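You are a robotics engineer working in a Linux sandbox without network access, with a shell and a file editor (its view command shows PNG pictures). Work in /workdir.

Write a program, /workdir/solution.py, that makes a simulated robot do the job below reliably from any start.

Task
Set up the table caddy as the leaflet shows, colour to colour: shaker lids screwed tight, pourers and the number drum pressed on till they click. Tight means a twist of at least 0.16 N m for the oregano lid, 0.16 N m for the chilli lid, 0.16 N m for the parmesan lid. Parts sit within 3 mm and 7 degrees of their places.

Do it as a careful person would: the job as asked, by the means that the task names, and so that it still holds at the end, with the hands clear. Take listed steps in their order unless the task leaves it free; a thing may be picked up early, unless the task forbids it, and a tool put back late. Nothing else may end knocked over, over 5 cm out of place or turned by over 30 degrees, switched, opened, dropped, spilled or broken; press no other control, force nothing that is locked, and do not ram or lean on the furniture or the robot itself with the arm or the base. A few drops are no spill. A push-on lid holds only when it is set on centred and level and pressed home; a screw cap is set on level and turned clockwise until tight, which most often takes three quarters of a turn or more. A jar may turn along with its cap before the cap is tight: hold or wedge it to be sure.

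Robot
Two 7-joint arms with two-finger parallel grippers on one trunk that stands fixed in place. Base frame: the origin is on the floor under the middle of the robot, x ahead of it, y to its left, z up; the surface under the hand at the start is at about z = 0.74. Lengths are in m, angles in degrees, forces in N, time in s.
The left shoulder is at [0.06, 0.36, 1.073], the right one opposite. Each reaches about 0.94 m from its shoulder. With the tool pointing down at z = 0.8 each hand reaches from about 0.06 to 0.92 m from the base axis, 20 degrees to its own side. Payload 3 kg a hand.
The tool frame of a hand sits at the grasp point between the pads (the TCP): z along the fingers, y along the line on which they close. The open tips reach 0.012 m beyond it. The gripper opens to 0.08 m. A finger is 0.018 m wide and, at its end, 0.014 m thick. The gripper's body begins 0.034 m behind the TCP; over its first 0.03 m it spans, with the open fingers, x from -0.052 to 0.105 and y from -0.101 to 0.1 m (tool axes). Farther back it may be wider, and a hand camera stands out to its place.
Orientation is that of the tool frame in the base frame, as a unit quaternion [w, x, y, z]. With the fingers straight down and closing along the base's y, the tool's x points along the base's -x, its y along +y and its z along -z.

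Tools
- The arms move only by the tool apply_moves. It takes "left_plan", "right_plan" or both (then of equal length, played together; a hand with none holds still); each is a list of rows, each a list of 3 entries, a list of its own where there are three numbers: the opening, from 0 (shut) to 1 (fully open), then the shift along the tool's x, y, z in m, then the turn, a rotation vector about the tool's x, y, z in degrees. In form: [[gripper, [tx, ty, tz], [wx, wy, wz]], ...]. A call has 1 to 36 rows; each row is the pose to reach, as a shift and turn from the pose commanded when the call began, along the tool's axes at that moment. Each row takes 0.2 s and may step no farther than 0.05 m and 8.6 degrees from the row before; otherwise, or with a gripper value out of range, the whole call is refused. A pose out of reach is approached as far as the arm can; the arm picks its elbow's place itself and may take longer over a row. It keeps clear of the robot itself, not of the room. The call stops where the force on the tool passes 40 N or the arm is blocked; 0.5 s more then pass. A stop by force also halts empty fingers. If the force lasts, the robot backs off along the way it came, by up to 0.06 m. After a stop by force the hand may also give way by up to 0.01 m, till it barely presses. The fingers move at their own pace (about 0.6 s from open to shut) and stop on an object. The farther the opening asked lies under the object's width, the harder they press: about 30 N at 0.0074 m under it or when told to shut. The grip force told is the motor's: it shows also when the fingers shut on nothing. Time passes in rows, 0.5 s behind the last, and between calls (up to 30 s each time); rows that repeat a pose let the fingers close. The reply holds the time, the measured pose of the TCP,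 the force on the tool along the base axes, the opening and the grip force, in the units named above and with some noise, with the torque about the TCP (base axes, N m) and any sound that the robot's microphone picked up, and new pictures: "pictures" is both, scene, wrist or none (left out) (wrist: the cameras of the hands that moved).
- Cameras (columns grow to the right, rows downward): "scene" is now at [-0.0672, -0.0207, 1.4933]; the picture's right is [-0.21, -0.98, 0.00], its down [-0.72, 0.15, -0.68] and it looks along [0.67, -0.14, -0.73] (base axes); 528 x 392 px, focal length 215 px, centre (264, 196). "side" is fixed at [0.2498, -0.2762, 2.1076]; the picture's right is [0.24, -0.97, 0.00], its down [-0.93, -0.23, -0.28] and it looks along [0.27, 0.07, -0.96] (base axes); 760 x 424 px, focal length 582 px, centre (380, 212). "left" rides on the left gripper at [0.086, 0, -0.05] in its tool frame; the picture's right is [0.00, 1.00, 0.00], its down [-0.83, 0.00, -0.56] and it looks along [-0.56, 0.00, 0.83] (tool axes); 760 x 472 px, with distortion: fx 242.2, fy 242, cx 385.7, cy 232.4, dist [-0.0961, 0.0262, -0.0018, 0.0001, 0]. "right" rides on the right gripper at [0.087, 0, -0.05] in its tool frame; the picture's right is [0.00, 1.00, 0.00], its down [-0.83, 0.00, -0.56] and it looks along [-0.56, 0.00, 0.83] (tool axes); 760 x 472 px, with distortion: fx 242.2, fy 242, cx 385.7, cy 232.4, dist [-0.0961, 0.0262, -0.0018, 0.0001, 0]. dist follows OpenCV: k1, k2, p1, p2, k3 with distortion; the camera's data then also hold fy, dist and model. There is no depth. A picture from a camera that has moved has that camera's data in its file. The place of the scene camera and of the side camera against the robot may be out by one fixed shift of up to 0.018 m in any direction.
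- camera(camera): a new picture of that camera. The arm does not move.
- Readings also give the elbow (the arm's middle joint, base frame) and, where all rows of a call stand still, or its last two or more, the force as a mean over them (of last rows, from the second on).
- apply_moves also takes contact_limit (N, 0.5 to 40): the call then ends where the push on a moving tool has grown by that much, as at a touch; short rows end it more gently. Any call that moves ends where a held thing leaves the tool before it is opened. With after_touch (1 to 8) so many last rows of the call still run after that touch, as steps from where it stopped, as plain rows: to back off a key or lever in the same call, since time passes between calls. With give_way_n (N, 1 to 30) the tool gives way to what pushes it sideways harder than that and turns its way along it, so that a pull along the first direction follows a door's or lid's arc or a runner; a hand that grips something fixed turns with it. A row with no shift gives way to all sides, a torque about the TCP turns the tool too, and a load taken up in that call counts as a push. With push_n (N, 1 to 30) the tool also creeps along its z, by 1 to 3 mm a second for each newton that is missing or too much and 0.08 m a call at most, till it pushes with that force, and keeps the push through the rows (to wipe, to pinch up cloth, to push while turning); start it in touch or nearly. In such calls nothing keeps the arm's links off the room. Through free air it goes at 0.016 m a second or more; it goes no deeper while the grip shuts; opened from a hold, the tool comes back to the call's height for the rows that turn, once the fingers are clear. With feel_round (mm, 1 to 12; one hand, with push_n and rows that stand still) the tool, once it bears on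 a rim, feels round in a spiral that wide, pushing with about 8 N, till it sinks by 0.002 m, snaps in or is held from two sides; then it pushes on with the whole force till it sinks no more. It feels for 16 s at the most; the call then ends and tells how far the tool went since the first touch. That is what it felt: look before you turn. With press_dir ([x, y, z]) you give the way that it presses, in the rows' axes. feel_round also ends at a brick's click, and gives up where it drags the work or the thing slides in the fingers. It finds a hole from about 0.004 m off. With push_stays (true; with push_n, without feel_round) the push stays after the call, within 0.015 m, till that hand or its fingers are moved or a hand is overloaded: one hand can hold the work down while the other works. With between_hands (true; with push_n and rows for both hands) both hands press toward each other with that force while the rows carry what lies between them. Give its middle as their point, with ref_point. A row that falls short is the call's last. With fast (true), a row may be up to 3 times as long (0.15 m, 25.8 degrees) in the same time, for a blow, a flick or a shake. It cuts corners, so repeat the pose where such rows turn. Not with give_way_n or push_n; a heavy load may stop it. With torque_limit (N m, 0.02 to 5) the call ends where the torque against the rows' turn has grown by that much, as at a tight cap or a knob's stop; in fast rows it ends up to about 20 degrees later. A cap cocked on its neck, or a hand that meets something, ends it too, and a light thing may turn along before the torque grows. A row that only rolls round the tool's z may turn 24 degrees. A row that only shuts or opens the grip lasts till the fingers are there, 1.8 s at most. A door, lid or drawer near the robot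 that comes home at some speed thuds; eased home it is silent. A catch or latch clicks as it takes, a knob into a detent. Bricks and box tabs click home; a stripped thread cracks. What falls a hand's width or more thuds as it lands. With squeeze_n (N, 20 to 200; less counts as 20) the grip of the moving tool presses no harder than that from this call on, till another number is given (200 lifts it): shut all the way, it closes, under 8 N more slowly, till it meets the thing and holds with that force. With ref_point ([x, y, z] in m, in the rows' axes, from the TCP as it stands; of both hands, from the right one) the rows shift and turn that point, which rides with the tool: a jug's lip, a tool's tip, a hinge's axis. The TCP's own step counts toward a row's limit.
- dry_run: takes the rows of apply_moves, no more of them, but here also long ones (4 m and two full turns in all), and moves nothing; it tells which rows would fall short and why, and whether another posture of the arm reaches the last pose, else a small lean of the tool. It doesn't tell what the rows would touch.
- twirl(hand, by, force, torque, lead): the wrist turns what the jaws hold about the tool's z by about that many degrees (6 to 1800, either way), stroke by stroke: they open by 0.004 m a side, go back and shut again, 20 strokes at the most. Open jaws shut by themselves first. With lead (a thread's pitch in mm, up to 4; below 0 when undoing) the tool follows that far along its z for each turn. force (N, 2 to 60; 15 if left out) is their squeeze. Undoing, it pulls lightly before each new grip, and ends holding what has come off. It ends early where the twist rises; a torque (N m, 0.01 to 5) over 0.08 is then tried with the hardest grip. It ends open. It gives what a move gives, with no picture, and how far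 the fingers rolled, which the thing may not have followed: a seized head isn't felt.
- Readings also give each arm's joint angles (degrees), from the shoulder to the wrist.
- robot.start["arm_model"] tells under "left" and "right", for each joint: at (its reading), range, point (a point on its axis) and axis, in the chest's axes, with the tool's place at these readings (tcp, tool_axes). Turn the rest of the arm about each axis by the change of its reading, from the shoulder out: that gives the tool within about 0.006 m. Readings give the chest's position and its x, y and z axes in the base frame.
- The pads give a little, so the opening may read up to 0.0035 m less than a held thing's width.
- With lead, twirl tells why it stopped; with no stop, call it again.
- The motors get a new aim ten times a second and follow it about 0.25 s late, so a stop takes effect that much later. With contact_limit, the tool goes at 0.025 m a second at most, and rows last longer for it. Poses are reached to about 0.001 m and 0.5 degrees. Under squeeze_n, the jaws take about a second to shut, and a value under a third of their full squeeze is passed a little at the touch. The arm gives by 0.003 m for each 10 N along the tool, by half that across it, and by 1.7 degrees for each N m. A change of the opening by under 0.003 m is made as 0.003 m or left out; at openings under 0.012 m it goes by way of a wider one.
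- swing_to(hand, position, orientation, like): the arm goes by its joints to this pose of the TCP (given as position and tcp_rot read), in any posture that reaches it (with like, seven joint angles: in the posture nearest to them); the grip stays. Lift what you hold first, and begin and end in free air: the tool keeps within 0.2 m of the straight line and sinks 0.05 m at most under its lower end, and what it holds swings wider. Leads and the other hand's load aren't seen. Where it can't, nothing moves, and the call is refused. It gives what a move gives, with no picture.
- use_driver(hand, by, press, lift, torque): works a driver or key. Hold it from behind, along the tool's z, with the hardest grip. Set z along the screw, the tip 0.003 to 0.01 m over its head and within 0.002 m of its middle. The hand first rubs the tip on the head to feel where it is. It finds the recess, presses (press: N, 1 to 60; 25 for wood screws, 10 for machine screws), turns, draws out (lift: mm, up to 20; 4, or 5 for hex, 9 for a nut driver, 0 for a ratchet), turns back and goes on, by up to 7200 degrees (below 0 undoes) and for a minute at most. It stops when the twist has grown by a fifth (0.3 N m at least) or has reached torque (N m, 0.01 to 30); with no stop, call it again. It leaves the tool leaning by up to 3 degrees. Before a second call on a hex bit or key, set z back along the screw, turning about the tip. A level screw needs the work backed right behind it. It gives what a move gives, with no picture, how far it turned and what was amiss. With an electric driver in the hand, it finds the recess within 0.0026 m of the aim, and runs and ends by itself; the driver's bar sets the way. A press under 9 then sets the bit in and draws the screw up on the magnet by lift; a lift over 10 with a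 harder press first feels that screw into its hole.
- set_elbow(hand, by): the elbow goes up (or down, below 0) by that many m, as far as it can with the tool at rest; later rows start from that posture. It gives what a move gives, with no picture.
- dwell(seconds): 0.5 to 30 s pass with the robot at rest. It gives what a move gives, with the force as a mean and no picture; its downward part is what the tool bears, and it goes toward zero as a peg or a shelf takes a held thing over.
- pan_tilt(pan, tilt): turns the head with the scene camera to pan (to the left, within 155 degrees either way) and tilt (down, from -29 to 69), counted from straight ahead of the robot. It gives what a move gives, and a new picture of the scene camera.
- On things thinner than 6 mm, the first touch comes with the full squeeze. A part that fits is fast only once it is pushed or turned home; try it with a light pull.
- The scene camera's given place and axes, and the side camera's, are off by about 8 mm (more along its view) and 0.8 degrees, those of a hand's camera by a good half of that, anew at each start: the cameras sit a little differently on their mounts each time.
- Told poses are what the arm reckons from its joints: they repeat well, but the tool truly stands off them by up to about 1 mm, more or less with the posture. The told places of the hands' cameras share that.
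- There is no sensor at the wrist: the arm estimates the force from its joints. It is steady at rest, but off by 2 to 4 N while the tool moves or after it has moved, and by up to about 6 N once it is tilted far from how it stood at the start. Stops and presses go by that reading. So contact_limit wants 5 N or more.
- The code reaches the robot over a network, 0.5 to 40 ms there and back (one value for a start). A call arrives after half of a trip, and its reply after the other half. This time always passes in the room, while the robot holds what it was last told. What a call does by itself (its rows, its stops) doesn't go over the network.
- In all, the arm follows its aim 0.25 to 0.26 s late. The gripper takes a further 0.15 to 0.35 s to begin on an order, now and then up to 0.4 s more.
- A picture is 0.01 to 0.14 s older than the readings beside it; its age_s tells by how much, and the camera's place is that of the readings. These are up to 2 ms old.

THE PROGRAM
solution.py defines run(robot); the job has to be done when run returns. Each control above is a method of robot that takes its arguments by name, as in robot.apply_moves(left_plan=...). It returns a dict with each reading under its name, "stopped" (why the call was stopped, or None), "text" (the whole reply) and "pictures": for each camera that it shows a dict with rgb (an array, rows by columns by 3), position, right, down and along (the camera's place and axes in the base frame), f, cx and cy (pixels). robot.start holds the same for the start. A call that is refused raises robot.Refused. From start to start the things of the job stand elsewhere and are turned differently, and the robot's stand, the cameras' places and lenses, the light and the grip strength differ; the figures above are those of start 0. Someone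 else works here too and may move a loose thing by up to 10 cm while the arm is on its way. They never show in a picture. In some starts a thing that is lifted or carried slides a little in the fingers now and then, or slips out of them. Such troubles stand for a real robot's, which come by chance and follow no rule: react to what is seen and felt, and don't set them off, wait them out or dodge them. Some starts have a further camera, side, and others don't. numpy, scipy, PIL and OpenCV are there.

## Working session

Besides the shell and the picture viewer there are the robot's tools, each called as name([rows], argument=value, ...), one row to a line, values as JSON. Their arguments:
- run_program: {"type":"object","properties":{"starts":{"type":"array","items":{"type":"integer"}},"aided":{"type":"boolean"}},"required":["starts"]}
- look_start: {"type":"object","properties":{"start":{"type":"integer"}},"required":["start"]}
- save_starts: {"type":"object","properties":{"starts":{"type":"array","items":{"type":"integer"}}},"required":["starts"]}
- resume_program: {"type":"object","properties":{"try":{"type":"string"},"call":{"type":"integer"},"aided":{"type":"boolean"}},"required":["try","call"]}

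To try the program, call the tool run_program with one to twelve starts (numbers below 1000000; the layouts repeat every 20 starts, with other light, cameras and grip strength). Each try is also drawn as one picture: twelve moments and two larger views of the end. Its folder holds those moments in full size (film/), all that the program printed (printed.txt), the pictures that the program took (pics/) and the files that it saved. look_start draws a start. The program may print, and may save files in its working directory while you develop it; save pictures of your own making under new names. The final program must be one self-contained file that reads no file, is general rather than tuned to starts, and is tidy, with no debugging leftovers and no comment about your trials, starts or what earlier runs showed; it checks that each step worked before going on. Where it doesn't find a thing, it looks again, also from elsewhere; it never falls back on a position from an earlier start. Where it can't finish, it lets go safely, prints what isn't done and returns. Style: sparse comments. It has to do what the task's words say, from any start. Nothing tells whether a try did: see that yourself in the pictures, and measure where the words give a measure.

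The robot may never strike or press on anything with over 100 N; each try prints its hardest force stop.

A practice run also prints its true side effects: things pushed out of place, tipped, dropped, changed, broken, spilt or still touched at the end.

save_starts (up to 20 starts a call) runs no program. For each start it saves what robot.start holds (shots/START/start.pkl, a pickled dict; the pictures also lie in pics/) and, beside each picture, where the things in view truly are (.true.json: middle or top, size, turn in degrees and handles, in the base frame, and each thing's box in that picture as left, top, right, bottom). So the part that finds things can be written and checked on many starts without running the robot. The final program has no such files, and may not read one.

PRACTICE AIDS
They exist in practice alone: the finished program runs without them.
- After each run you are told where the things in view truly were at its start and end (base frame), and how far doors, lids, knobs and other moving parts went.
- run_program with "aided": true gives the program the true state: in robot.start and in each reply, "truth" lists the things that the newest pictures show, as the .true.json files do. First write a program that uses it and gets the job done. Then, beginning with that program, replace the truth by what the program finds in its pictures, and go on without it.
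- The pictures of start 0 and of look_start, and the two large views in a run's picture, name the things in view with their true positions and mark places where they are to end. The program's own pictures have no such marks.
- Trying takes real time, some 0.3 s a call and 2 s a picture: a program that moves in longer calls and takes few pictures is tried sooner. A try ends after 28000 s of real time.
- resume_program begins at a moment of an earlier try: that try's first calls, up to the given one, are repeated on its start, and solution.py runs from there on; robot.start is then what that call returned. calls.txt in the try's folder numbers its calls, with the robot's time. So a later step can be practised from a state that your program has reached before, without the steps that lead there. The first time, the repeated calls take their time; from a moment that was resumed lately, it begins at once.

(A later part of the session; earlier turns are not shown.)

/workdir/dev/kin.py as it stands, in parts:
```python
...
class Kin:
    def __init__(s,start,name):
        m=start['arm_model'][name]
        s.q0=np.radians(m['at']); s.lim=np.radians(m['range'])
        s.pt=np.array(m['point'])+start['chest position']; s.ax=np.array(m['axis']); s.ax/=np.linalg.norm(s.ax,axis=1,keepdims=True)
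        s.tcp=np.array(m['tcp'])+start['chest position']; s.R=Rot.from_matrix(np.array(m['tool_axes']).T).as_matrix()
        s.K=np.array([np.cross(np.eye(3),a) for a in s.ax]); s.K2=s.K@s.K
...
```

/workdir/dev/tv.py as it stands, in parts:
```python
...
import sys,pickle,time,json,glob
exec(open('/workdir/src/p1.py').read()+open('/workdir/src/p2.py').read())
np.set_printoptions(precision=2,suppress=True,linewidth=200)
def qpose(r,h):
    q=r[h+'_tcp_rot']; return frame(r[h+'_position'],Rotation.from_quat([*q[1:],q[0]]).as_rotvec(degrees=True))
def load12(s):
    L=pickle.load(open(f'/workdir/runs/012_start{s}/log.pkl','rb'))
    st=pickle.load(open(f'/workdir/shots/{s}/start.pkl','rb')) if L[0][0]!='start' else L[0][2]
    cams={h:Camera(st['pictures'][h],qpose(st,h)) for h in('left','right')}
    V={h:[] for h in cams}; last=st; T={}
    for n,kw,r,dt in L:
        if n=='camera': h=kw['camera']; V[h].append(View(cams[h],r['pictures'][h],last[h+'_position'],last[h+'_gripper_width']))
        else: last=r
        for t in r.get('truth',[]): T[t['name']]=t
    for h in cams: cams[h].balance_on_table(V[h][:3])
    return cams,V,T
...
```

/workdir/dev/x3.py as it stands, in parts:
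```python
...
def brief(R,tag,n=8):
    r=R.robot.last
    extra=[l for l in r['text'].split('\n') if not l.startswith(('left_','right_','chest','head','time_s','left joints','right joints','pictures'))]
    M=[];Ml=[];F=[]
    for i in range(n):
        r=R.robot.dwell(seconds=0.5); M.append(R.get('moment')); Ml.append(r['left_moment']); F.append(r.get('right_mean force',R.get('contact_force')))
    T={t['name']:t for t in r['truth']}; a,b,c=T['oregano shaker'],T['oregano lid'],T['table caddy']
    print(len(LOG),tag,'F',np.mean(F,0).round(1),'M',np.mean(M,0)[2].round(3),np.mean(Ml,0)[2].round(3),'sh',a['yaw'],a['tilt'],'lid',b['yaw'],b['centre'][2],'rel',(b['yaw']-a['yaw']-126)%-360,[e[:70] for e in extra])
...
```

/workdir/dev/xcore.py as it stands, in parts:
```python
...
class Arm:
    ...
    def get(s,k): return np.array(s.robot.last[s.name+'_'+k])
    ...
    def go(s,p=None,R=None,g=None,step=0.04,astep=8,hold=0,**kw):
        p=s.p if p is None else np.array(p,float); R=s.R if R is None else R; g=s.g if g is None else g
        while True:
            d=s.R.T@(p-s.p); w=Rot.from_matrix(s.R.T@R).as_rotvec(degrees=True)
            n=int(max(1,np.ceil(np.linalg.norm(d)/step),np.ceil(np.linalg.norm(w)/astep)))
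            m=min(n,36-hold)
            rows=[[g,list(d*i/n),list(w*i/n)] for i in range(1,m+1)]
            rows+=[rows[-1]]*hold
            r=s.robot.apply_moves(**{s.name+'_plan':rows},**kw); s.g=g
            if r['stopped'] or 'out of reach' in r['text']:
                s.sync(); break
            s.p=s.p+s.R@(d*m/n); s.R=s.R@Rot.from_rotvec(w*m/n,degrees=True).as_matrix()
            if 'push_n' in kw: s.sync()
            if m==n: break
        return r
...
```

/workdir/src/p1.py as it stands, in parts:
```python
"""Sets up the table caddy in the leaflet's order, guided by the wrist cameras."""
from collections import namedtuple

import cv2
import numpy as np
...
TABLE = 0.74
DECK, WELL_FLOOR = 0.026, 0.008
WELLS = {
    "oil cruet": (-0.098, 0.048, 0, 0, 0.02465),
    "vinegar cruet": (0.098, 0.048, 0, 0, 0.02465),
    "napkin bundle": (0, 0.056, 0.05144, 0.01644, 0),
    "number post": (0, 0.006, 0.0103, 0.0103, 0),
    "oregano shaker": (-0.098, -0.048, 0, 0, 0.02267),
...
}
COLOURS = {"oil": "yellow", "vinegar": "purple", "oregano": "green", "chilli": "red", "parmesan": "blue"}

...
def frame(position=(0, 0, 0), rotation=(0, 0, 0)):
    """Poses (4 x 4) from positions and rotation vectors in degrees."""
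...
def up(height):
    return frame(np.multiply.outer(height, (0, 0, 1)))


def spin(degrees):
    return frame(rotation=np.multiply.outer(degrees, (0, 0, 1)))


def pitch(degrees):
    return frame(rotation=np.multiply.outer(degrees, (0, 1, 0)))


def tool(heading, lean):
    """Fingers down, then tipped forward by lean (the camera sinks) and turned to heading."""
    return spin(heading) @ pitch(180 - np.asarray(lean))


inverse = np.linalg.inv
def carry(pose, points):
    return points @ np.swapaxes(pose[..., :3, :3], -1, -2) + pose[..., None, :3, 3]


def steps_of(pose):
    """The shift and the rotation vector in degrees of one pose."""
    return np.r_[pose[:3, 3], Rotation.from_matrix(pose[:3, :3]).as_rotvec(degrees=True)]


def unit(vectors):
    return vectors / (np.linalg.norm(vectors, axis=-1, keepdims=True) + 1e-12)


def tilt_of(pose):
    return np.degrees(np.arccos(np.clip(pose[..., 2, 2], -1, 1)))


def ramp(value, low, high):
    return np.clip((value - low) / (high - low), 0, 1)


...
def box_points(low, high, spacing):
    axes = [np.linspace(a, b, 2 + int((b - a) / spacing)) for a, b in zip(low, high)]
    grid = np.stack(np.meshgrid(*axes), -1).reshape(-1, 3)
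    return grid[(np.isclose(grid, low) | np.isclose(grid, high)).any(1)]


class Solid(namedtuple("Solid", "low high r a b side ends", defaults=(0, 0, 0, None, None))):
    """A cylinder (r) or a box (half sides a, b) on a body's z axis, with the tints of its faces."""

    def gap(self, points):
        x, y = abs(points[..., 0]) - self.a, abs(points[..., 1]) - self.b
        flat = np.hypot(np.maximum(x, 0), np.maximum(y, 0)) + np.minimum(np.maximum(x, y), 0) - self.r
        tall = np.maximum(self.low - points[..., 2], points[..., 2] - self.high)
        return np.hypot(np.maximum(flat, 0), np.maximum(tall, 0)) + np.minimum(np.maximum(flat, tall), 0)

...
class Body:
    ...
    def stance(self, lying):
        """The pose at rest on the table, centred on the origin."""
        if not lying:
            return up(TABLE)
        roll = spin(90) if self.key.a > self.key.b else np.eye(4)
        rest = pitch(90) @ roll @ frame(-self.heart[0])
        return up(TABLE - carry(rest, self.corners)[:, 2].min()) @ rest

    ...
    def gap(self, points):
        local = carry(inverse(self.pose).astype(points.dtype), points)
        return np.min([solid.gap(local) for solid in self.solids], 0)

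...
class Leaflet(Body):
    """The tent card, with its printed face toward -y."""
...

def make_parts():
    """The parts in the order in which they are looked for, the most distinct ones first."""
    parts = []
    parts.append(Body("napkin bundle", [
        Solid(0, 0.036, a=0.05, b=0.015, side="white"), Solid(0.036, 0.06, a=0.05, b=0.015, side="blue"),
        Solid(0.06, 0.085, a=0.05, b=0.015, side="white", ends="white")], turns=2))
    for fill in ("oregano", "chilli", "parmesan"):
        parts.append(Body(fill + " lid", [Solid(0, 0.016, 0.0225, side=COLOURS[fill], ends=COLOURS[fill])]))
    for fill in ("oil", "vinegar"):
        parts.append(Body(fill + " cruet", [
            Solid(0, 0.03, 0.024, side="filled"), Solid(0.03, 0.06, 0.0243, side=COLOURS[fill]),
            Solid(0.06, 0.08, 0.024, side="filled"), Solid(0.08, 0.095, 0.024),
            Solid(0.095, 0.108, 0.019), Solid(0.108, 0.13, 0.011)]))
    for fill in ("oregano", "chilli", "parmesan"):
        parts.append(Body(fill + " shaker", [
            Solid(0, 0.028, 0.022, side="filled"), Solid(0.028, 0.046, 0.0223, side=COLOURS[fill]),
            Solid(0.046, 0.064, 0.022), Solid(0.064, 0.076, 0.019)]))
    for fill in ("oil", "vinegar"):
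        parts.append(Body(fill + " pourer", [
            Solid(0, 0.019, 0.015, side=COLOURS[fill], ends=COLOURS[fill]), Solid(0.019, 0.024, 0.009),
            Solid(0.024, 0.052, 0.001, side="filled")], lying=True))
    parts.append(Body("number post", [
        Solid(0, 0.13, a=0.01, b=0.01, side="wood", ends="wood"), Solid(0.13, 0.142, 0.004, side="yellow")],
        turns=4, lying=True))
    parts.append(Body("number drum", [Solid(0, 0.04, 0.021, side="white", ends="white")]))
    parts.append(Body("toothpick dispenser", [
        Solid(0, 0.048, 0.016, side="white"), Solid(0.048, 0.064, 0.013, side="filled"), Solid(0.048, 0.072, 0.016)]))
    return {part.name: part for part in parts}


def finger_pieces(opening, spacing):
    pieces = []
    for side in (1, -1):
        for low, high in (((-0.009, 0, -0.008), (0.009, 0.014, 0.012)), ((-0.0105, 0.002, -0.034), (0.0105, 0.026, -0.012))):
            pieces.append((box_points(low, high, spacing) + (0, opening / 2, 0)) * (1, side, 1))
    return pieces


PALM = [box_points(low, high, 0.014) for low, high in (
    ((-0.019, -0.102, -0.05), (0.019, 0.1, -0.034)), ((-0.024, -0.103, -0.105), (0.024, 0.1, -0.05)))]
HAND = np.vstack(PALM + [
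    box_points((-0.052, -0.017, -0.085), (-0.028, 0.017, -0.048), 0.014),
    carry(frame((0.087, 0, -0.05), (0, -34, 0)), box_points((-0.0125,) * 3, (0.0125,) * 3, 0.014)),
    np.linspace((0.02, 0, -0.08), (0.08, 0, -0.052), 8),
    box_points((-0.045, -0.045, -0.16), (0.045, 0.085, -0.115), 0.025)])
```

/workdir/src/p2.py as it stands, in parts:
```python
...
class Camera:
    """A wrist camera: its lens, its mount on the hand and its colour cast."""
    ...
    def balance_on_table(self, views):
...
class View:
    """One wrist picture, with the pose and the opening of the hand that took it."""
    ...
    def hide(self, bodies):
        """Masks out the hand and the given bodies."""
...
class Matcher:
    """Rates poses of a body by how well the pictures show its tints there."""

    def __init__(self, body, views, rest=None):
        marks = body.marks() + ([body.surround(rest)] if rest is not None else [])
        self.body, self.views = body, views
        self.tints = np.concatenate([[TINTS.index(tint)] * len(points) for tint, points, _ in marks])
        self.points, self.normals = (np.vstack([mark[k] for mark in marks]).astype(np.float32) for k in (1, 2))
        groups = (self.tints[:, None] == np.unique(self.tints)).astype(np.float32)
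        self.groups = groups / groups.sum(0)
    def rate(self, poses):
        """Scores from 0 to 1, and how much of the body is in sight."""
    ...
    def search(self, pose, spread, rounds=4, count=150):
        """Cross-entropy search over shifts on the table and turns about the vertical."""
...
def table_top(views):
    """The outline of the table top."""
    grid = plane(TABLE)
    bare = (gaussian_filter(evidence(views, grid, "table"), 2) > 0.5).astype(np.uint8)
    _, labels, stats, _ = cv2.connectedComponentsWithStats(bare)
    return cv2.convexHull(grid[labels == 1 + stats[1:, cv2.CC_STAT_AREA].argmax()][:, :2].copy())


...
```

View /workdir/v/a.png

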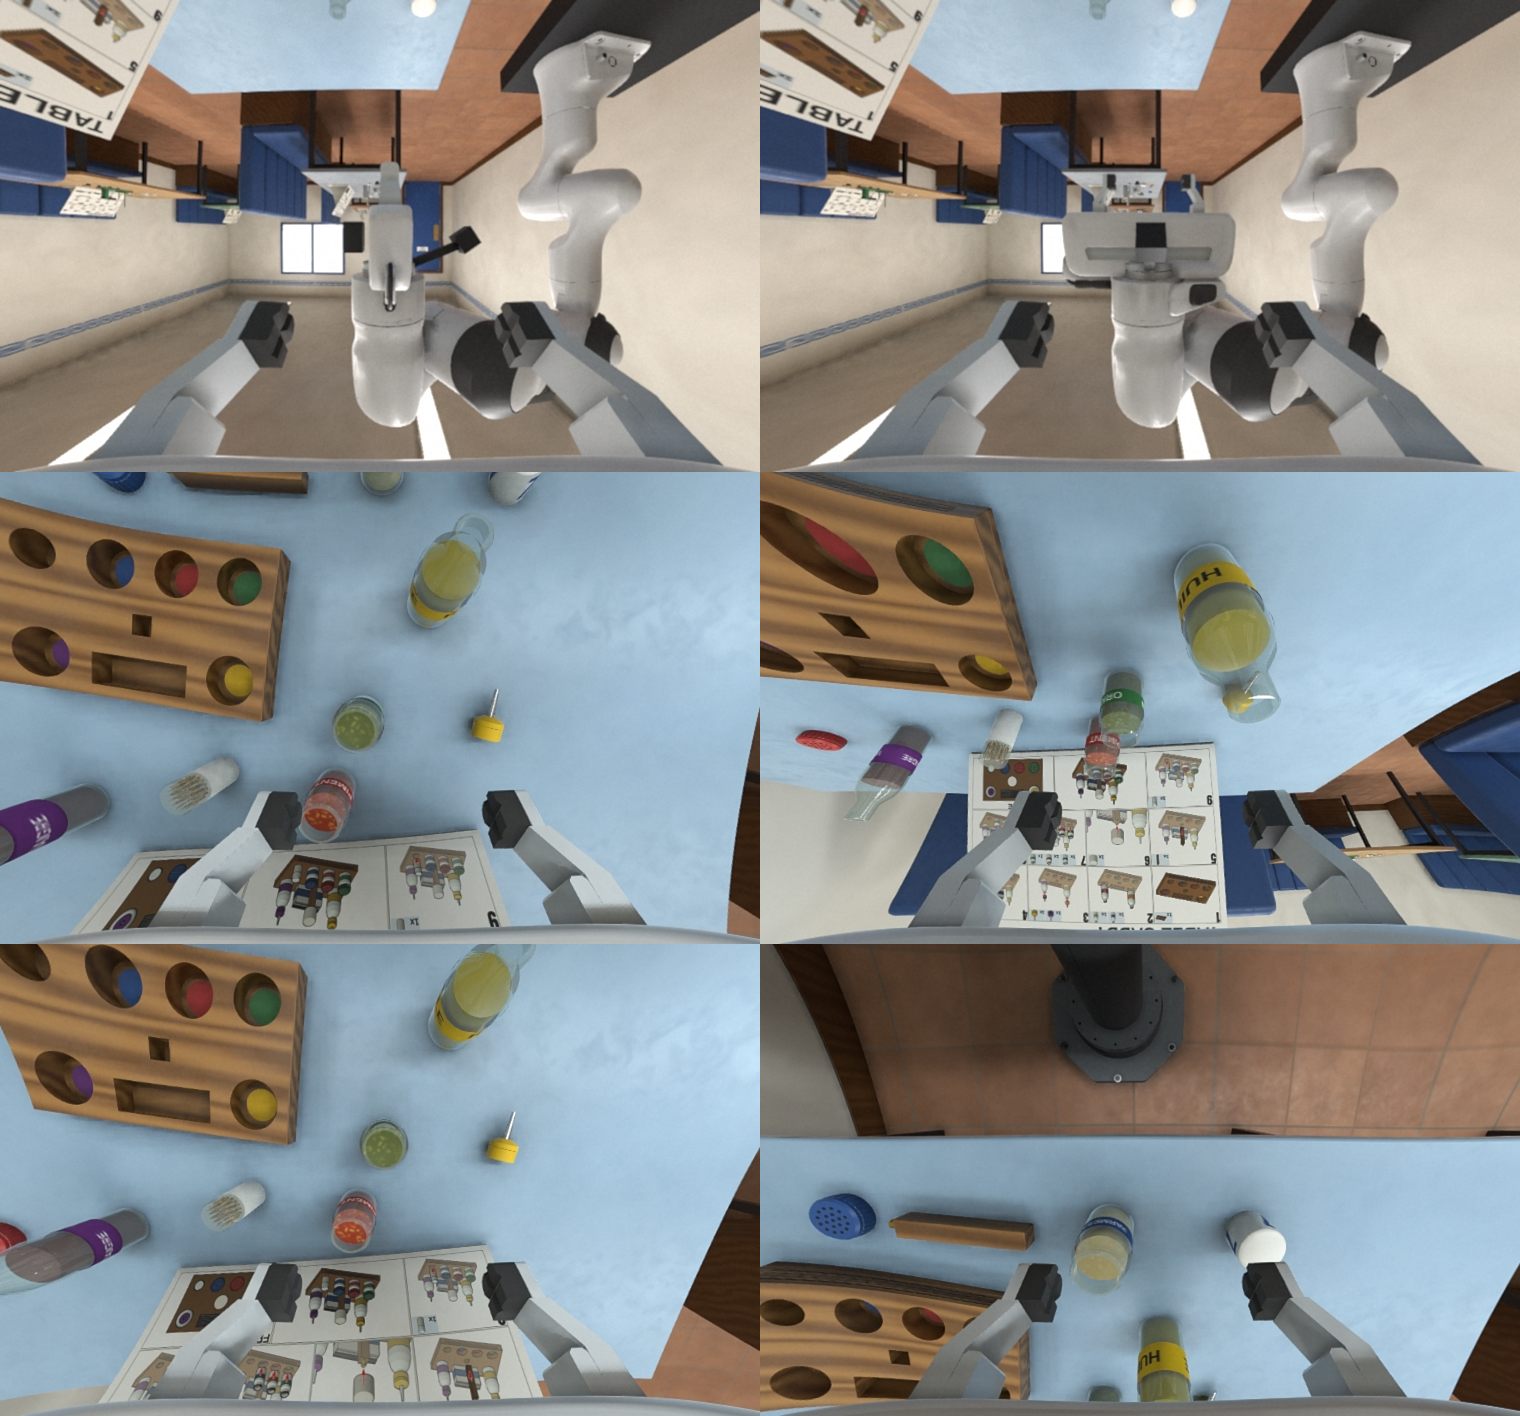

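```bash
cd /workdir; python3 - <<'E'
s=open('src/p1.py').read()
a=s.index('def make_parts():'); 
new='''def finger_pieces(opening, spacing):
    boxes = (((-0.009, 0, -0.008), (0.009, 0.014, 0.012)), ((-0.0105, 0.002, -0.034), (0.0105, 0.026, -0.012)))
    return [(box_points(low, high, spacing) + (0, opening / 2, 0)) * (1, side, 1)
            for side in (1, -1) for low, high in boxes]


def tip_depth(lean):
    """How far the fingertips of a leaning hand reach below the TCP."""
    return 0.012 * np.cos(np.radians(lean)) + 0.009 * abs(np.sin(np.radians(lean)))


PALM = [box_points(low, high, spacing) for low, high, spacing in (
    ((-0.019, -0.102, -0.05), (0.019, 0.1, -0.034), 0.01), ((-0.024, -0.103, -0.105), (0.024, 0.1, -0.05), 0.013))]
HAND = np.vstack(PALM + [
    box_points((-0.052, -0.017, -0.085), (-0.028, 0.017, -0.048), 0.01),
    carry(frame((0.087, 0, -0.05), (0, -34, 0)), box_points((-0.0125,) * 3, (0.0125,) * 3, 0.009)),
    np.linspace((0.02, 0, -0.08), (0.08, 0, -0.052), 10),
    box_points((-0.045, -0.045, -0.16), (0.045, 0.085, -0.115), 0.02)])


class Part(Body):
    """A body that goes onto a base: seat is its place there, and entry how far it sinks to get there."""

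    def __init__(self, name, solids, width, base=None, seat=0, entry=DECK - WELL_FLOOR, **traits):
        super().__init__(name, solids, **traits)
        self.width, self.base, self.entry = width, base or "table caddy", entry
        self.seat = up(seat) if base else frame((*WELLS[name][:2], WELL_FLOOR))
        self.grips, self.grip_costs = np.zeros((0, 4, 4)), np.zeros(0)

    def allow(self, heights, leans, offsets=(0,), best=10):
        """Adds the ways to hold it that keep the palm and the camera off it."""
        for height, lean, offset in product(heights, leans, offsets):
            height = max(height, tip_depth(lean) + 0.002) if abs(lean) < 45 else height
            if abs(lean) >= 45:
                offset -= np.sign(lean) * max(0, tip_depth(90 - abs(lean)) + 0.002 - self.width / 2)
            grip = frame((offset, 0, height)) @ tool(0, lean)
            if min(solid.gap(carry(grip, HAND)).min() for solid in self.solids) > 0.003:
                self.grips = np.concatenate([self.grips, grip[None]])
                self.grip_costs = np.r_[self.grip_costs, abs(lean - best) / 60 + 10 * abs(offset)]
        return self


def make_parts():
    """The parts in the order in which they are looked for, the most distinct ones first."""
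    parts = [Part("napkin bundle", [
        Solid(0, 0.036, a=0.05, b=0.015, side="white"), Solid(0.036, 0.06, a=0.05, b=0.015, side="blue"),
        Solid(0.06, 0.085, a=0.05, b=0.015, side="white", ends="white")], 0.03, turns=2)
        .allow([0.075], range(-40, 21, 10), np.arange(-4, 5) * 0.008, best=0)]
    for fill in SPICES:
        colour = COLOURS[fill]
        parts.append(Part(fill + " lid", [Solid(0, 0.016, 0.0225, side=colour, ends=colour)], 0.045,
                          fill + " shaker", 0.069, 0.007).allow([0], (-40, -30, -20, -10, 0, 10, 18, 25)))
    for fill in LIQUIDS:
        parts.append(Part(fill + " cruet", [
            Solid(0.005, 0.0365, 0.024, side="filled"), Solid(0.0365, 0.064, 0.0243, side=COLOURS[fill]),
            Solid(0.064, 0.085, 0.024, side="filled"), Solid(0, 0.095, 0.024),
            Solid(0.095, 0.108, 0.019), Solid(0.108, 0.13, 0.011)], 0.022).allow([0.123], range(-20, 31, 10), best=15))
    for fill in SPICES:
        parts.append(Part(fill + " shaker", [
            Solid(0.005, 0.031, 0.022, side="filled"), Solid(0.031, 0.047, 0.0223, side=COLOURS[fill]),
            Solid(0.047, 0.058, 0.022, side="filled"), Solid(0, 0.064, 0.022), Solid(0.064, 0.076, 0.019)], 0.044)
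            .allow([0.062], range(-40, 41, 10)))
    for fill in LIQUIDS:
        parts.append(Part(fill + " pourer", [
            Solid(0, 0.019, 0.015, side=COLOURS[fill], ends=COLOURS[fill]), Solid(0.019, 0.024, 0.009),
            Solid(0.024, 0.052, 0.001, side="filled"), Solid(0.024, 0.052, 0.005)], 0.03,
            fill + " cruet", 0.114, 0.016, lying=True).allow([0.011], (45, 55, 65, 75, 90, -65, -75, -90), best=45))
    parts.append(Part("number post", [
        Solid(0, 0.13, a=0.01, b=0.01, side="wood", ends="wood"), Solid(0.13, 0.142, 0.004, side="yellow")], 0.02,
        turns=4, lying=True).allow([0.118], range(-20, 31, 10)).allow((0.08, 0.1, 0.118), (45, 55, 65, 80, -70), best=45))
    parts.append(Part("number drum", [Solid(0, 0.04, 0.021, side="white", ends="white")], 0.042,
                      "number post", 0.13, 0.012).allow([0.026], range(-30, 31, 10)))
    parts.append(Part("toothpick dispenser", [
        Solid(0, 0.05, 0.016, side="white"), Solid(0.05, 0.064, 0.013, side="filled"), Solid(0.05, 0.072, 0.016)], 0.032)
        .allow([0.054], range(-40, 41, 10)))
    return {part.name: part for part in parts}
'''
s=s[:a]+new
s=s.replace('from collections import namedtuple\n','from collections import namedtuple\nfrom itertools import product\n')
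s=s.replace('COLOURS = {"oil"','LIQUIDS, SPICES = ("oil", "vinegar"), ("oregano", "chilli", "parmesan")\nCOLOURS = {"oil"')
s=s.replace('''    def gap(self, points):
        x, y = abs''','''    def gap(self, points, overhang=False):
        """Distances from the solid; with overhang, the room under it counts as taken."""
        x, y = abs''')
s=s.replace('''        tall = np.maximum(self.low - points[..., 2], points[..., 2] - self.high)
''','''        tall = np.maximum(self.low - overhang - points[..., 2], points[..., 2] - self.high)
''')
s=s.replace('''        return np.min([solid.gap(local) for solid in self.solids], 0)''','''        return np.min([solid.gap(local, bool(self.pose[2, 2] > 0.9)) for solid in self.solids], 0)''')
open('src/p1.py','w').write(s)
E
cat > src/p3.py <<'E'


# ---------------------------------------------------------------- arms

HOME = np.radians([20, -10, 0, 125, 0, 65, 20])
FULL_OPENING = 0.08
Station = namedtuple("Station", "pose joints")


class Trouble(Exception):
    """A step didn't work."""


def angle_about(axes, start, end):
    across = (np.cross(start, end) * axes).sum(-1)
    return np.arctan2(across, (start * end).sum(-1) - (start * axes).sum(-1) * (end * axes).sum(-1))


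def line(start, end, step=0.045, turn=8):
    """Rows that lead straight from one pose to another."""
    change = steps_of(inverse(start) @ end)
    count = int(max(1, np.ceil(max(np.linalg.norm(change[:3]) / step, np.linalg.norm(change[3:]) / turn))))
    rows = np.arange(1, count + 1)[:, None] / count * change
    return list(start @ frame(rows[:, :3], rows[:, 3:]))


class Chain:
    """The kinematics of one arm, for many postures at once; joint angles are in radians."""

    def __init__(self, start, side):
        model, chest = start["arm_model"][side], np.array(start["chest position"])
        self.zero, self.limits = np.radians(model["at"]), np.radians(model["range"])
        self.limits[3, 0] = np.radians(30)  # the elbow is straight here
        self.points, self.axes = model["point"] + chest, unit(np.array(model["axis"]))
        self.cross = np.array([np.cross(np.eye(3), axis) for axis in self.axes])
        self.tcp = frame(model["tcp"] + chest, Rotation.from_matrix(np.array(model["tool_axes"]).T).as_rotvec(degrees=True))

    def forward(self, joints):
        """The poses of the TCP, and a point on each joint's axis with its direction."""
        pose = np.tile(np.eye(4), (len(joints), 1, 1))
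        points, axes = [], []
        for point, axis, cross, angle in zip(self.points, self.axes, self.cross, (joints - self.zero).T[..., None, None]):
            points.append(pose[:, :3, :3] @ point + pose[:, :3, 3])
            axes.append(pose[:, :3, :3] @ axis)
            pose[:, :3, :3] = pose[:, :3, :3] @ (np.eye(3) + np.sin(angle) * cross + (1 - np.cos(angle)) * (cross @ cross))
            pose[:, :3, 3] = points[-1] - pose[:, :3, :3] @ point
        return pose @ self.tcp, np.stack(points, 1), np.stack(axes, 1)

    def links(self, joints):
        """Centres of balls that cover the arm from the shoulder to the flange."""
        pose, points, _ = self.forward(joints)
        stops = [points[:, 1], points[:, 3], points[:, 5], points[:, 6], pose[:, :3, 3] - 0.18 * pose[:, :3, 2]]
        return np.concatenate([np.linspace(a, b, count + 1, axis=1)[:, 1:]
                               for a, b, count in zip(stops, stops[1:], (4, 7, 2, 1))], 1)

    def guess(self, poses):
        joints = np.tile(HOME, (len(poses), 1))
        now, points, axes = self.forward(joints)
        wrist = poses[:, :3, 3] - 0.2 * poses[:, :3, 2]
        joints[:, 0] += angle_about(axes[:, 0], now[:, :3, 3] - points[:, 0], wrist - points[:, 0])
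        now, _, axes = self.forward(joints)
        middle = self.limits[6].mean()
        roll = joints[:, 6] + angle_about(axes[:, 6], now[:, :3, 1], poses[:, :3, 1])
        joints[:, 6] = middle + (roll - middle + np.pi) % (2 * np.pi) - np.pi
        return joints

    def solve(self, poses, joints=None, rounds=20):
        """The postures nearest to the given ones that reach the poses, and whether they do."""
        low, high = self.limits[:, 0] + 0.05, self.limits[:, 1] - 0.05
        joints = np.clip(self.guess(poses) if joints is None else joints, low, high)
        for _ in range(rounds):
            now, points, axes = self.forward(joints)
            twist = np.cross(now[:, :3, :3], poses[:, :3, :3], axis=1).sum(2)
            error = np.hstack([poses[:, :3, 3] - now[:, :3, 3], 0.15 * twist])
            if abs(error).max(initial=0) < 1e-4:
                break
            slopes = np.concatenate([np.cross(axes, now[:, None, :3, 3] - points), 0.3 * axes], 2)
            for _ in range(2):
                normal = np.swapaxes(slopes, 1, 2) @ slopes + 2e-4 * np.eye(6)
                change = (slopes @ np.linalg.solve(normal, error[..., None]))[..., 0]
                slopes = slopes * ~((joints <= low) & (change < 0) | (joints >= high) & (change > 0))[..., None]
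            joints = np.clip(joints + change / np.maximum(1, abs(change).max(1, keepdims=True) / 0.4), low, high)
        return joints, (abs(error).max(1) < 5e-4) & ((now[:, :3, :3] * poses[:, :3, :3]).sum((1, 2)) > 2)

    def strain(self, joints):
        """A cost that grows as joints near their limits."""
        margin = np.degrees(np.minimum(joints - self.limits[:, 0], self.limits[:, 1] - joints))
        return 2 * (ramp(margin, 30, 0) ** 2).sum(-1)


class Arm:
    """One arm, with the pose it was last sent to (aim) and the part it holds (load, at grasp in the tool frame)."""

    def __init__(self, robot, side):
        self.robot, self.side = robot, side
        self.sign = 1 if side == "left" else -1
        self.chain = Chain(robot.start, side)
        self.note(robot.start)
        self.aim, self.opening = self.pose, FULL_OPENING
        self.camera = Camera(robot.start["pictures"][side], self.pose)
        self.load = self.grasp = None

    def note(self, reply):
        w, x, y, z = reply[self.side + "_tcp_rot"]
        self.pose = frame(reply[self.side + "_position"], Rotation.from_quat([x, y, z, w]).as_rotvec(degrees=True))
        self.joints = np.radians(reply[self.side + "_joint angles"])
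        self.width = reply[self.side + "_gripper_width"]
        self.force = np.array(reply.get(self.side + "_mean force", reply[self.side + "_contact_force"]))
        self.text, self.stopped = reply.get("text", ""), reply.get("stopped")

    def follow(self, poses, opening=None, **options):
        """Plays the poses as rows. Tells whether it got through them."""
        self.opening = self.opening if opening is None else min(opening, FULL_OPENING)
        for first in range(0, len(poses), 36):
            batch = poses[first:first + 36]
            steps = [steps_of(inverse(self.aim) @ pose).round(6).tolist() for pose in batch]
            rows = [[self.opening / FULL_OPENING, step[:3], step[3:]] for step in steps]
            self.note(self.robot.apply_moves(**{self.side + "_plan": rows}, **options))
            if self.stopped or "out of reach" in self.text:
                self.aim = self.pose
                return False
            self.aim = batch[-1]
        return True

    def move(self, pose, opening=None, step=0.045, hold=1, **options):
        """Moves straight to a pose in free air."""
        if not self.follow(line(self.aim, pose, step) + [pose] * hold, opening, **options):
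            raise Trouble(f"the {self.side} arm was held up: {self.stopped}")
        slack = steps_of(inverse(pose) @ self.pose)
        if hold and (np.linalg.norm(slack[:3]) > 0.0012 or np.linalg.norm(slack[3:]) > 0.4):
            self.aim = self.pose

    def set_fingers(self, opening):
        self.follow([self.aim], opening)

    def swing(self, station):
        x, y, z, w = Rotation.from_matrix(station.pose[:3, :3]).as_quat()
        try:
            self.note(self.robot.swing_to(hand=self.side, position=station.pose[:3, 3].tolist(), orientation=[w, x, y, z],
                                          like=np.degrees(station.joints).tolist()))
        except self.robot.Refused as refusal:
            raise Trouble(f"the {self.side} arm can't go there: {refusal}") from None
        self.aim = self.pose if self.stopped else station.pose
        if self.stopped:
            raise Trouble(f"the {self.side} arm was held up: {self.stopped}")

    def look(self):
        picture = self.robot.camera(camera=self.side)["pictures"][self.side]
        return View(self.camera, picture, self.pose[:3, 3], self.width)


# ---------------------------------------------------------------- planning

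Plan = namedtuple("Plan", "cost arm start end")
FAR = 0.03


class Planner:
    """Chooses grips, postures and routes that keep clear of the known bodies."""

    def __init__(self, arms, bodies):
        self.arms, self.bodies = arms, bodies

    def gaps(self, points, skip=None, far=FAR):
        """For each body, the distance to each set of points, up to far."""
        points = points.astype(np.float32)
        low, high = points.min((0, 1)) - far, points.max((0, 1)) + far
        gaps = [np.full(len(points), far)]
        for body in self.bodies:
            if body.pose is not None and body is not skip:
                corners = carry(body.pose, body.corners)
                least, most = corners.min(0), corners.max(0)
                if (least < high).all() and (most > low).all():
                    near = points[..., 2] < most[2] + far
                    for k in (0, 1):
                        near &= abs(points[..., k] - (least[k] + most[k]) / 2) < (most[k] - least[k]) / 2 + far
                    gap = np.full(near.shape, far, np.float32)
                    gap[near] = body.gap(points[near])
                    gaps.append(gap.min(1))
        return np.array(gaps)

    def crowding(self, poses, opening, skip):
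        """A cost that grows as the hand nears other things; endless where it would touch them."""
        poses = poses.astype(np.float32)
        hand = carry(poses, HAND.astype(np.float32))
        fingers = carry(poses, np.vstack(finger_pieces(opening, 0.007)).astype(np.float32))
        gaps = np.vstack([self.gaps(hand, skip), self.gaps(fingers, skip), 2 * (hand[..., 2].min(1) - TABLE)])
        blocked = (gaps.min(0) < 0.0015) | (fingers[..., 2].min(1) < TABLE)
        return np.where(blocked, np.inf, 4 * (ramp(gaps, 0.018, 0) ** 3).sum(0))

    def arm_gap(self, arm, joints):
        """The room that the arm's links leave to the things, the table's sides and the other arm."""
        links = arm.chain.links(joints)
        other = next(one for one in self.arms if one is not arm)
        theirs = np.vstack([other.chain.links(other.joints[None])[0], carry(other.pose, HAND[::25])])
        apart = np.linalg.norm(links[:, :, None] - theirs, axis=-1).min((1, 2)) - 0.17
        return np.min([self.gaps(links, arm.load, 0.12).min(0) - 0.06, links[..., 2].min(1) - TABLE - 0.07,
                       0.72 - abs(links[..., 1]).max(1), apart], 0)

    def postures(self, arm, poses, costs):
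        """Adds the cost of reaching each pose from above to its cost, and gives the postures."""
        costs, joints = costs.copy(), np.zeros((len(poses), 7))
        wrists = poses[:, :3, 3] - 0.2 * poses[:, :3, 2]
        open_ = np.isfinite(costs) & (np.linalg.norm(wrists - arm.chain.points[1], axis=1) < 0.83)
        costs[~open_] = np.inf
        if open_.any():
            joints[open_], reached = arm.chain.solve(poses[open_])
            raised, lifted = arm.chain.solve(up(0.1) @ poses[open_], joints[open_], 8)
            gap = self.arm_gap(arm, joints[open_])
            effort = np.maximum(arm.chain.strain(joints[open_]), arm.chain.strain(raised)) + 3 * ramp(gap, 0.04, 0) ** 2
            costs[open_] += np.where(reached & lifted & (gap > 0), effort, np.inf)
        return costs, joints

    def holds(self, part, pose, grips, play):
        """All ways to have a hand on the part at this pose: for each arm, arrays by grip and by turn of the part."""
        turns = spin(np.arange(0, 360, 360 / (part.turns or 24)))
        poses = pose @ turns @ grips[:, None]
        flat = poses.reshape(-1, 4, 4)
        level = abs(flat[:, 2, 1]) < 0.12
        costs = np.full(len(flat), np.inf)
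        if level.any():
            costs[level] = self.crowding(flat[level], part.width + play, part)
        result = {}
        for arm in self.arms:
            cost, joints = self.postures(arm, flat, costs)
            result[arm] = cost.reshape(poses.shape[:2]), poses, joints.reshape(*poses.shape[:2], 7)
        return result

    def pair(self, part, starts, ends):
        """The plans that take the part from one set of holds to another with one grip, best first."""
        plans = []
        for arm, (grip, grip_cost) in product(self.arms, enumerate(part.grip_costs)):
            (cost_a, poses_a, joints_a), (cost_b, poses_b, joints_b) = ([item[grip] for item in end[arm]] for end in (starts, ends))
            travel = np.linalg.norm(joints_a[:, None] - joints_b, axis=2) + 0.3 * np.linalg.norm(joints_a - arm.joints, axis=1)[:, None]
            total = grip_cost + cost_a[:, None] + cost_b + 0.3 * travel
            i, j = np.unravel_index(total.argmin(), total.shape)
            if np.isfinite(total[i, j]):
                plans.append(Plan(total[i, j], arm, Station(poses_a[i], joints_a[i]), Station(poses_b[j], joints_b[j])))
        return sorted(plans, key=lambda plan: plan.cost)

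    def passable(self, arm, start, end, load, grasp, slack):
        """Whether the swing from one posture to another keeps clear and keeps the load as upright as it is."""
        joints = np.linspace(start, end, 6 + int(abs(end - start).max() / 0.08))
        poses = arm.chain.forward(joints)[0]
        path = poses[:, :3, 3]
        if np.linalg.norm(path - np.linspace(path[0], path[-1], len(path)), axis=1).max() > 0.17:
            return False
        if path[:, 2].min() < min(path[0, 2], path[-1, 2]) - 0.04:
            return False
        points = np.vstack([HAND[::3], *finger_pieces(max(arm.width, load.width if load else 0), 0.012)])
        if load:
            tilts = tilt_of(poses @ grasp)
            if tilts.max() > max(tilts[0], tilts[-1]) + 15:
                return False
            points = np.vstack([points, carry(grasp, load.corners)])
        points = carry(poses, points)
        return min(self.gaps(points, load).min(), points[..., 2].min() - TABLE) > slack and self.arm_gap(arm, joints).min() > 0

    def bridge(self, arm, start, end, load, grasp, splits):
        """Stations for the swings from one station to another, or None."""
        if self.passable(arm, start.joints, end.joints, load, grasp, 0.02):
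            return [end]
        if not splits:
            return None
        joints = (start.joints + end.joints)[None] / 2
        pose = arm.chain.forward(joints)[0][0]
        if load and max(tilt_of(start.pose @ grasp), tilt_of(end.pose @ grasp)) < 30:
            axis = (pose @ grasp)[:3, 2]
            pose[:3, :3] = Rotation.align_vectors([(0, 0, 1)], [axis])[0].as_matrix() @ pose[:3, :3]
        pose[:3, 3] = (start.pose[:3, 3] + end.pose[:3, 3]) / 2 + (-0.03, 0, 0.03)
        joints, reached = arm.chain.solve(pose[None], joints)
        middle = Station(pose, joints[0])
        first = reached[0] and self.bridge(arm, start, middle, load, grasp, splits - 1)
        second = first and self.bridge(arm, middle, end, load, grasp, splits - 1)
        return second and first + second or None

    def route(self, arm, start, end, above, load=None, grasp=None):
        """A lift straight up from start, then the stations up to one at least so far above end; or None."""
        for splits, level in product(range(3), np.arange(0.86, 1.15, 0.035)):
            lifts = np.maximum(level - np.array([start.pose[2, 3], end.pose[2, 3]]), (0, above))
            poses = up(lifts) @ np.array([start.pose, end.pose])
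            joints, reached = arm.chain.solve(poses, np.array([start.joints, end.joints]))
            if reached.all() and all(self.passable(arm, one, one, load, grasp, 0.02) for one in joints):
                stations = self.bridge(arm, *map(Station, poses, joints), load, grasp, splits)
                if stations:
                    return lifts[0], stations
        return None
E
cat > dev/tp.py <<'E'
import os; os.environ['OPENBLAS_NUM_THREADS']='1'
import sys,pickle,time,json,glob
exec(''.join(open(f'/workdir/src/p{i}.py').read() for i in (1,2,3)))
np.set_printoptions(precision=3,suppress=True,linewidth=200)
def truth(s):
    T={}
    for k in (s%20,s%20+20):
        for f in glob.glob(f'/workdir/shots/{k}/pics/*.true.json'):
            d=json.load(open(f))
            for t in (d if isinstance(d,list) else d['things']): T[t['name']]=t
    return T
def tpose(t,body):
    c=np.array(t['centre']); yaw=t['yaw']+(180 if body.kind=='post' else 0)
    R=spin(yaw)@pitch(90) if t['tilt']>80 else spin(yaw)
    return frame(c)@R@up(-body.height/2)
class Fake:
    def __init__(s,st): s.start=st
E
python3 - <<'E'
exec(open('/workdir/dev/tp.py').read())
print(len(HAND))
for p in make_parts().values(): print(p.name,len(p.grips))
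for s in range(20):
    T=truth(s); print(s,[n for n in make_parts() if n not in T],[ (n,t) for n,t in T.items() if n not in make_parts() and n!='table caddy'][:1], T['table caddy']['centre'],T['table caddy']['yaw'])
E
```

```text
892
napkin bundle 60
oregano lid 8
chilli lid 8
parmesan lid 8
oil cruet 6
vinegar cruet 6
oregano shaker 9
chilli shaker 9
parmesan shaker 9
oil pourer 8
vinegar pourer 8
number post 21
number drum 7
toothpick dispenser 9
0 [] [] [0.584, -0.183, 0.753] -99.0
1 [] [] [0.691, -0.016, 0.753] -94.0
2 [] [] [0.596, -0.037, 0.753] 111.0
3 [] [] [0.694, 0.0, 0.753] -87.0
4 [] [('leaflet', {'name': 'leaflet', 'centre': [0.85, -0.075, 0.873], 'size': [0.42, 0.193, 0.265], 'yaw': -82.0, 'tilt': 0, 'foot_top_z': [0.74, 1.005], 'box': [-71, 219, 354, 507]})] [0.589, -0.005, 0.753] 93.0
5 [] [] [0.6, -0.1, 0.753] -90.0
6 [] [('leaflet', {'name': 'leaflet', 'centre': [0.878, 0.019, 0.873], 'size': [0.42, 0.193, 0.265], 'yaw': -95.0, 'tilt': 0, 'foot_top_z': [0.74, 1.005], 'box': [174, 201, 542, 452]})] [0.577, -0.11, 0.753] -96.0
7 [] [] [0.666, -0.04, 0.753] -90.0
8 [] [('leaflet', {'name': 'leaflet', 'centre': [0.881, -0.049, 0.873], 'size': [0.42, 0.193, 0.265], 'yaw': -83.0, 'tilt': 0, 'foot_top_z': [0.74, 1.005], 'box': [89, 198, 383, 415]})] [0.55, -0.05, 0.753] -90.0
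9 [] [] [0.674, 0.044, 0.753] -178.0
10 [] [] [0.661, 0.035, 0.753] -107.0
11 [] [] [0.701, 0.047, 0.753] 85.0
12 [] [('leaflet', {'name': 'leaflet', 'centre': [0.872, -0.002, 0.873], 'size': [0.42, 0.193, 0.265], 'yaw': -86.0, 'tilt': 0, 'foot_top_z': [0.74, 1.005], 'box': [67, 261, 360, 432]})] [0.55, 0.05, 0.753] -90.0
13 [] [('leaflet', {'name': 'leaflet', 'centre': [0.895, -0.038, 0.873], 'size': [0.42, 0.193, 0.265], 'yaw': -91.0, 'tilt': 0, 'foot_top_z': [0.74, 1.005], 'box': [9, 282, 339, 482]})] [0.595, -0.018, 0.753] -163.0
14 [] [] [0.558, -0.152, 0.753] -91.0
15 [] [] [0.586, -0.061, 0.753] -78.0
16 [] [] [0.717, -0.052, 0.753] 87.0
17 [] [('leaflet', {'name': 'leaflet', 'centre': [0.902, -0.108, 0.873], 'size': [0.42, 0.193, 0.265], 'yaw': -84.0, 'tilt': 0, 'foot_top_z': [0.74, 1.005], 'box': [93, 298, 358, 450]})] [0.567, -0.004, 0.753] -89.0
18 [] [] [0.593, -0.097, 0.753] 85.0
19 [] [('leaflet', {'name': 'leaflet', 'centre': [0.843, -0.028, 0.873], 'size': [0.42, 0.193, 0.265], 'yaw': -92.0, 'tilt': 0, 'foot_top_z': [0.74, 1.005], 'box': [39, 226, 350, 415]})] [0.538, -0.02, 0.753] 9.0
```

```bash
cd /workdir; cat > /tmp/lf.py <<'E'
exec(open('/workdir/dev/tp.py').read())
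out={}
for s in range(20):
    T=truth(s); views=[]
    for k in (s,s+20):
        st=pickle.load(open(f'/workdir/shots/{k}/start.pkl','rb'))
        for h in('left','right'):
            a=Arm(Fake(st),h); v=View(a.camera,st['pictures'][h],a.pose[:3,3],a.width); v.hide([]); a.camera.balance_on_table([v]); views.append(v)
    b=Leaflet(); c=T['table caddy']['centre']
    m=Matcher(b,views,b.stance(False)); b.pose=m.search(frame((c[0]+.3,c[1],TABLE),(0,0,-90)),(.1,12),7,300); sc=m.rate(b.pose[None])[0][0]
    top=table_top(views)
    print(s,sc.round(2),b.pose[:2,3],steps_of(b.pose)[5].round(),T.get('leaflet',{}).get('centre'),top.min(0)[0],top.max(0)[0])
    out[s]=(tpose(T['leaflet'],b) if 'leaflet' in T else b.pose, top)
pickle.dump(out,open('/workdir/dev/leaflets.pkl','wb'))
E
python3 /tmp/lf.py
```

```text
0 0.85 [ 0.931 -0.027] -84.0 None [ 0.355 -0.8  ] [1.08 0.49]
1 0.84 [ 0.961 -0.147] -96.0 None [ 0.405 -0.69 ] [1.145 0.585]
2 0.81 [ 0.945 -0.064] -93.0 None [ 0.34 -0.69] [1.08  0.575]
3 0.8 [ 1.043 -0.112] -83.0 None [ 0.45 -0.68] [1.145 0.585]
4 0.93 [ 0.85  -0.058] -82.0 [0.85, -0.075, 0.873] [ 0.345 -0.745] [0.99 0.54]
5 0.85 [ 0.92  -0.184] -93.0 None [ 0.36  -0.735] [1.1  0.55]
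6 0.93 [0.883 0.013] -95.0 [0.878, 0.019, 0.873] [ 0.305 -0.745] [1.045 0.55 ]
7 0.82 [ 0.981 -0.013] -92.0 None [ 0.4   -0.625] [1.13  0.635]
8 0.9 [ 0.882 -0.048] -82.0 [0.881, -0.049, 0.873] [ 0.35 -0.69] [1.04 0.58]
9 0.86 [0.989 0.012] -87.0 None [ 0.4   -0.595] [1.145 0.695]
10 0.9 [0.958 0.034] -97.0 None [ 0.35  -0.595] [1.09  0.695]
11 0.81 [ 1.041 -0.016] -86.0 None [ 0.455 -0.59 ] [1.145 0.68 ]
12 0.75 [ 0.866 -0.001] -86.0 [0.872, -0.002, 0.873] [ 0.335 -0.59 ] [1.035 0.695]
13 0.89 [ 0.895 -0.035] -90.0 [0.895, -0.038, 0.873] [ 0.33  -0.655] [1.04  0.635]
14 0.84 [ 0.945 -0.162] -82.0 None [ 0.355 -0.8  ] [1.09 0.48]
15 0.89 [ 0.97  -0.055] -94.0 None [ 0.36 -0.69] [1.1  0.59]
16 0.89 [1.021 0.028] -86.0 None [ 0.45  -0.685] [1.145 0.59 ]
17 0.78 [ 0.903 -0.092] -84.0 [0.902, -0.108, 0.873] [ 0.37 -0.64] [1.05 0.65]
18 0.76 [ 0.949 -0.128] -91.0 None [ 0.355 -0.74 ] [1.095 0.54 ]
19 0.92 [ 0.844 -0.026] -92.0 [0.843, -0.028, 0.873] [ 0.395 -0.64 ] [0.985 0.63 ]
```

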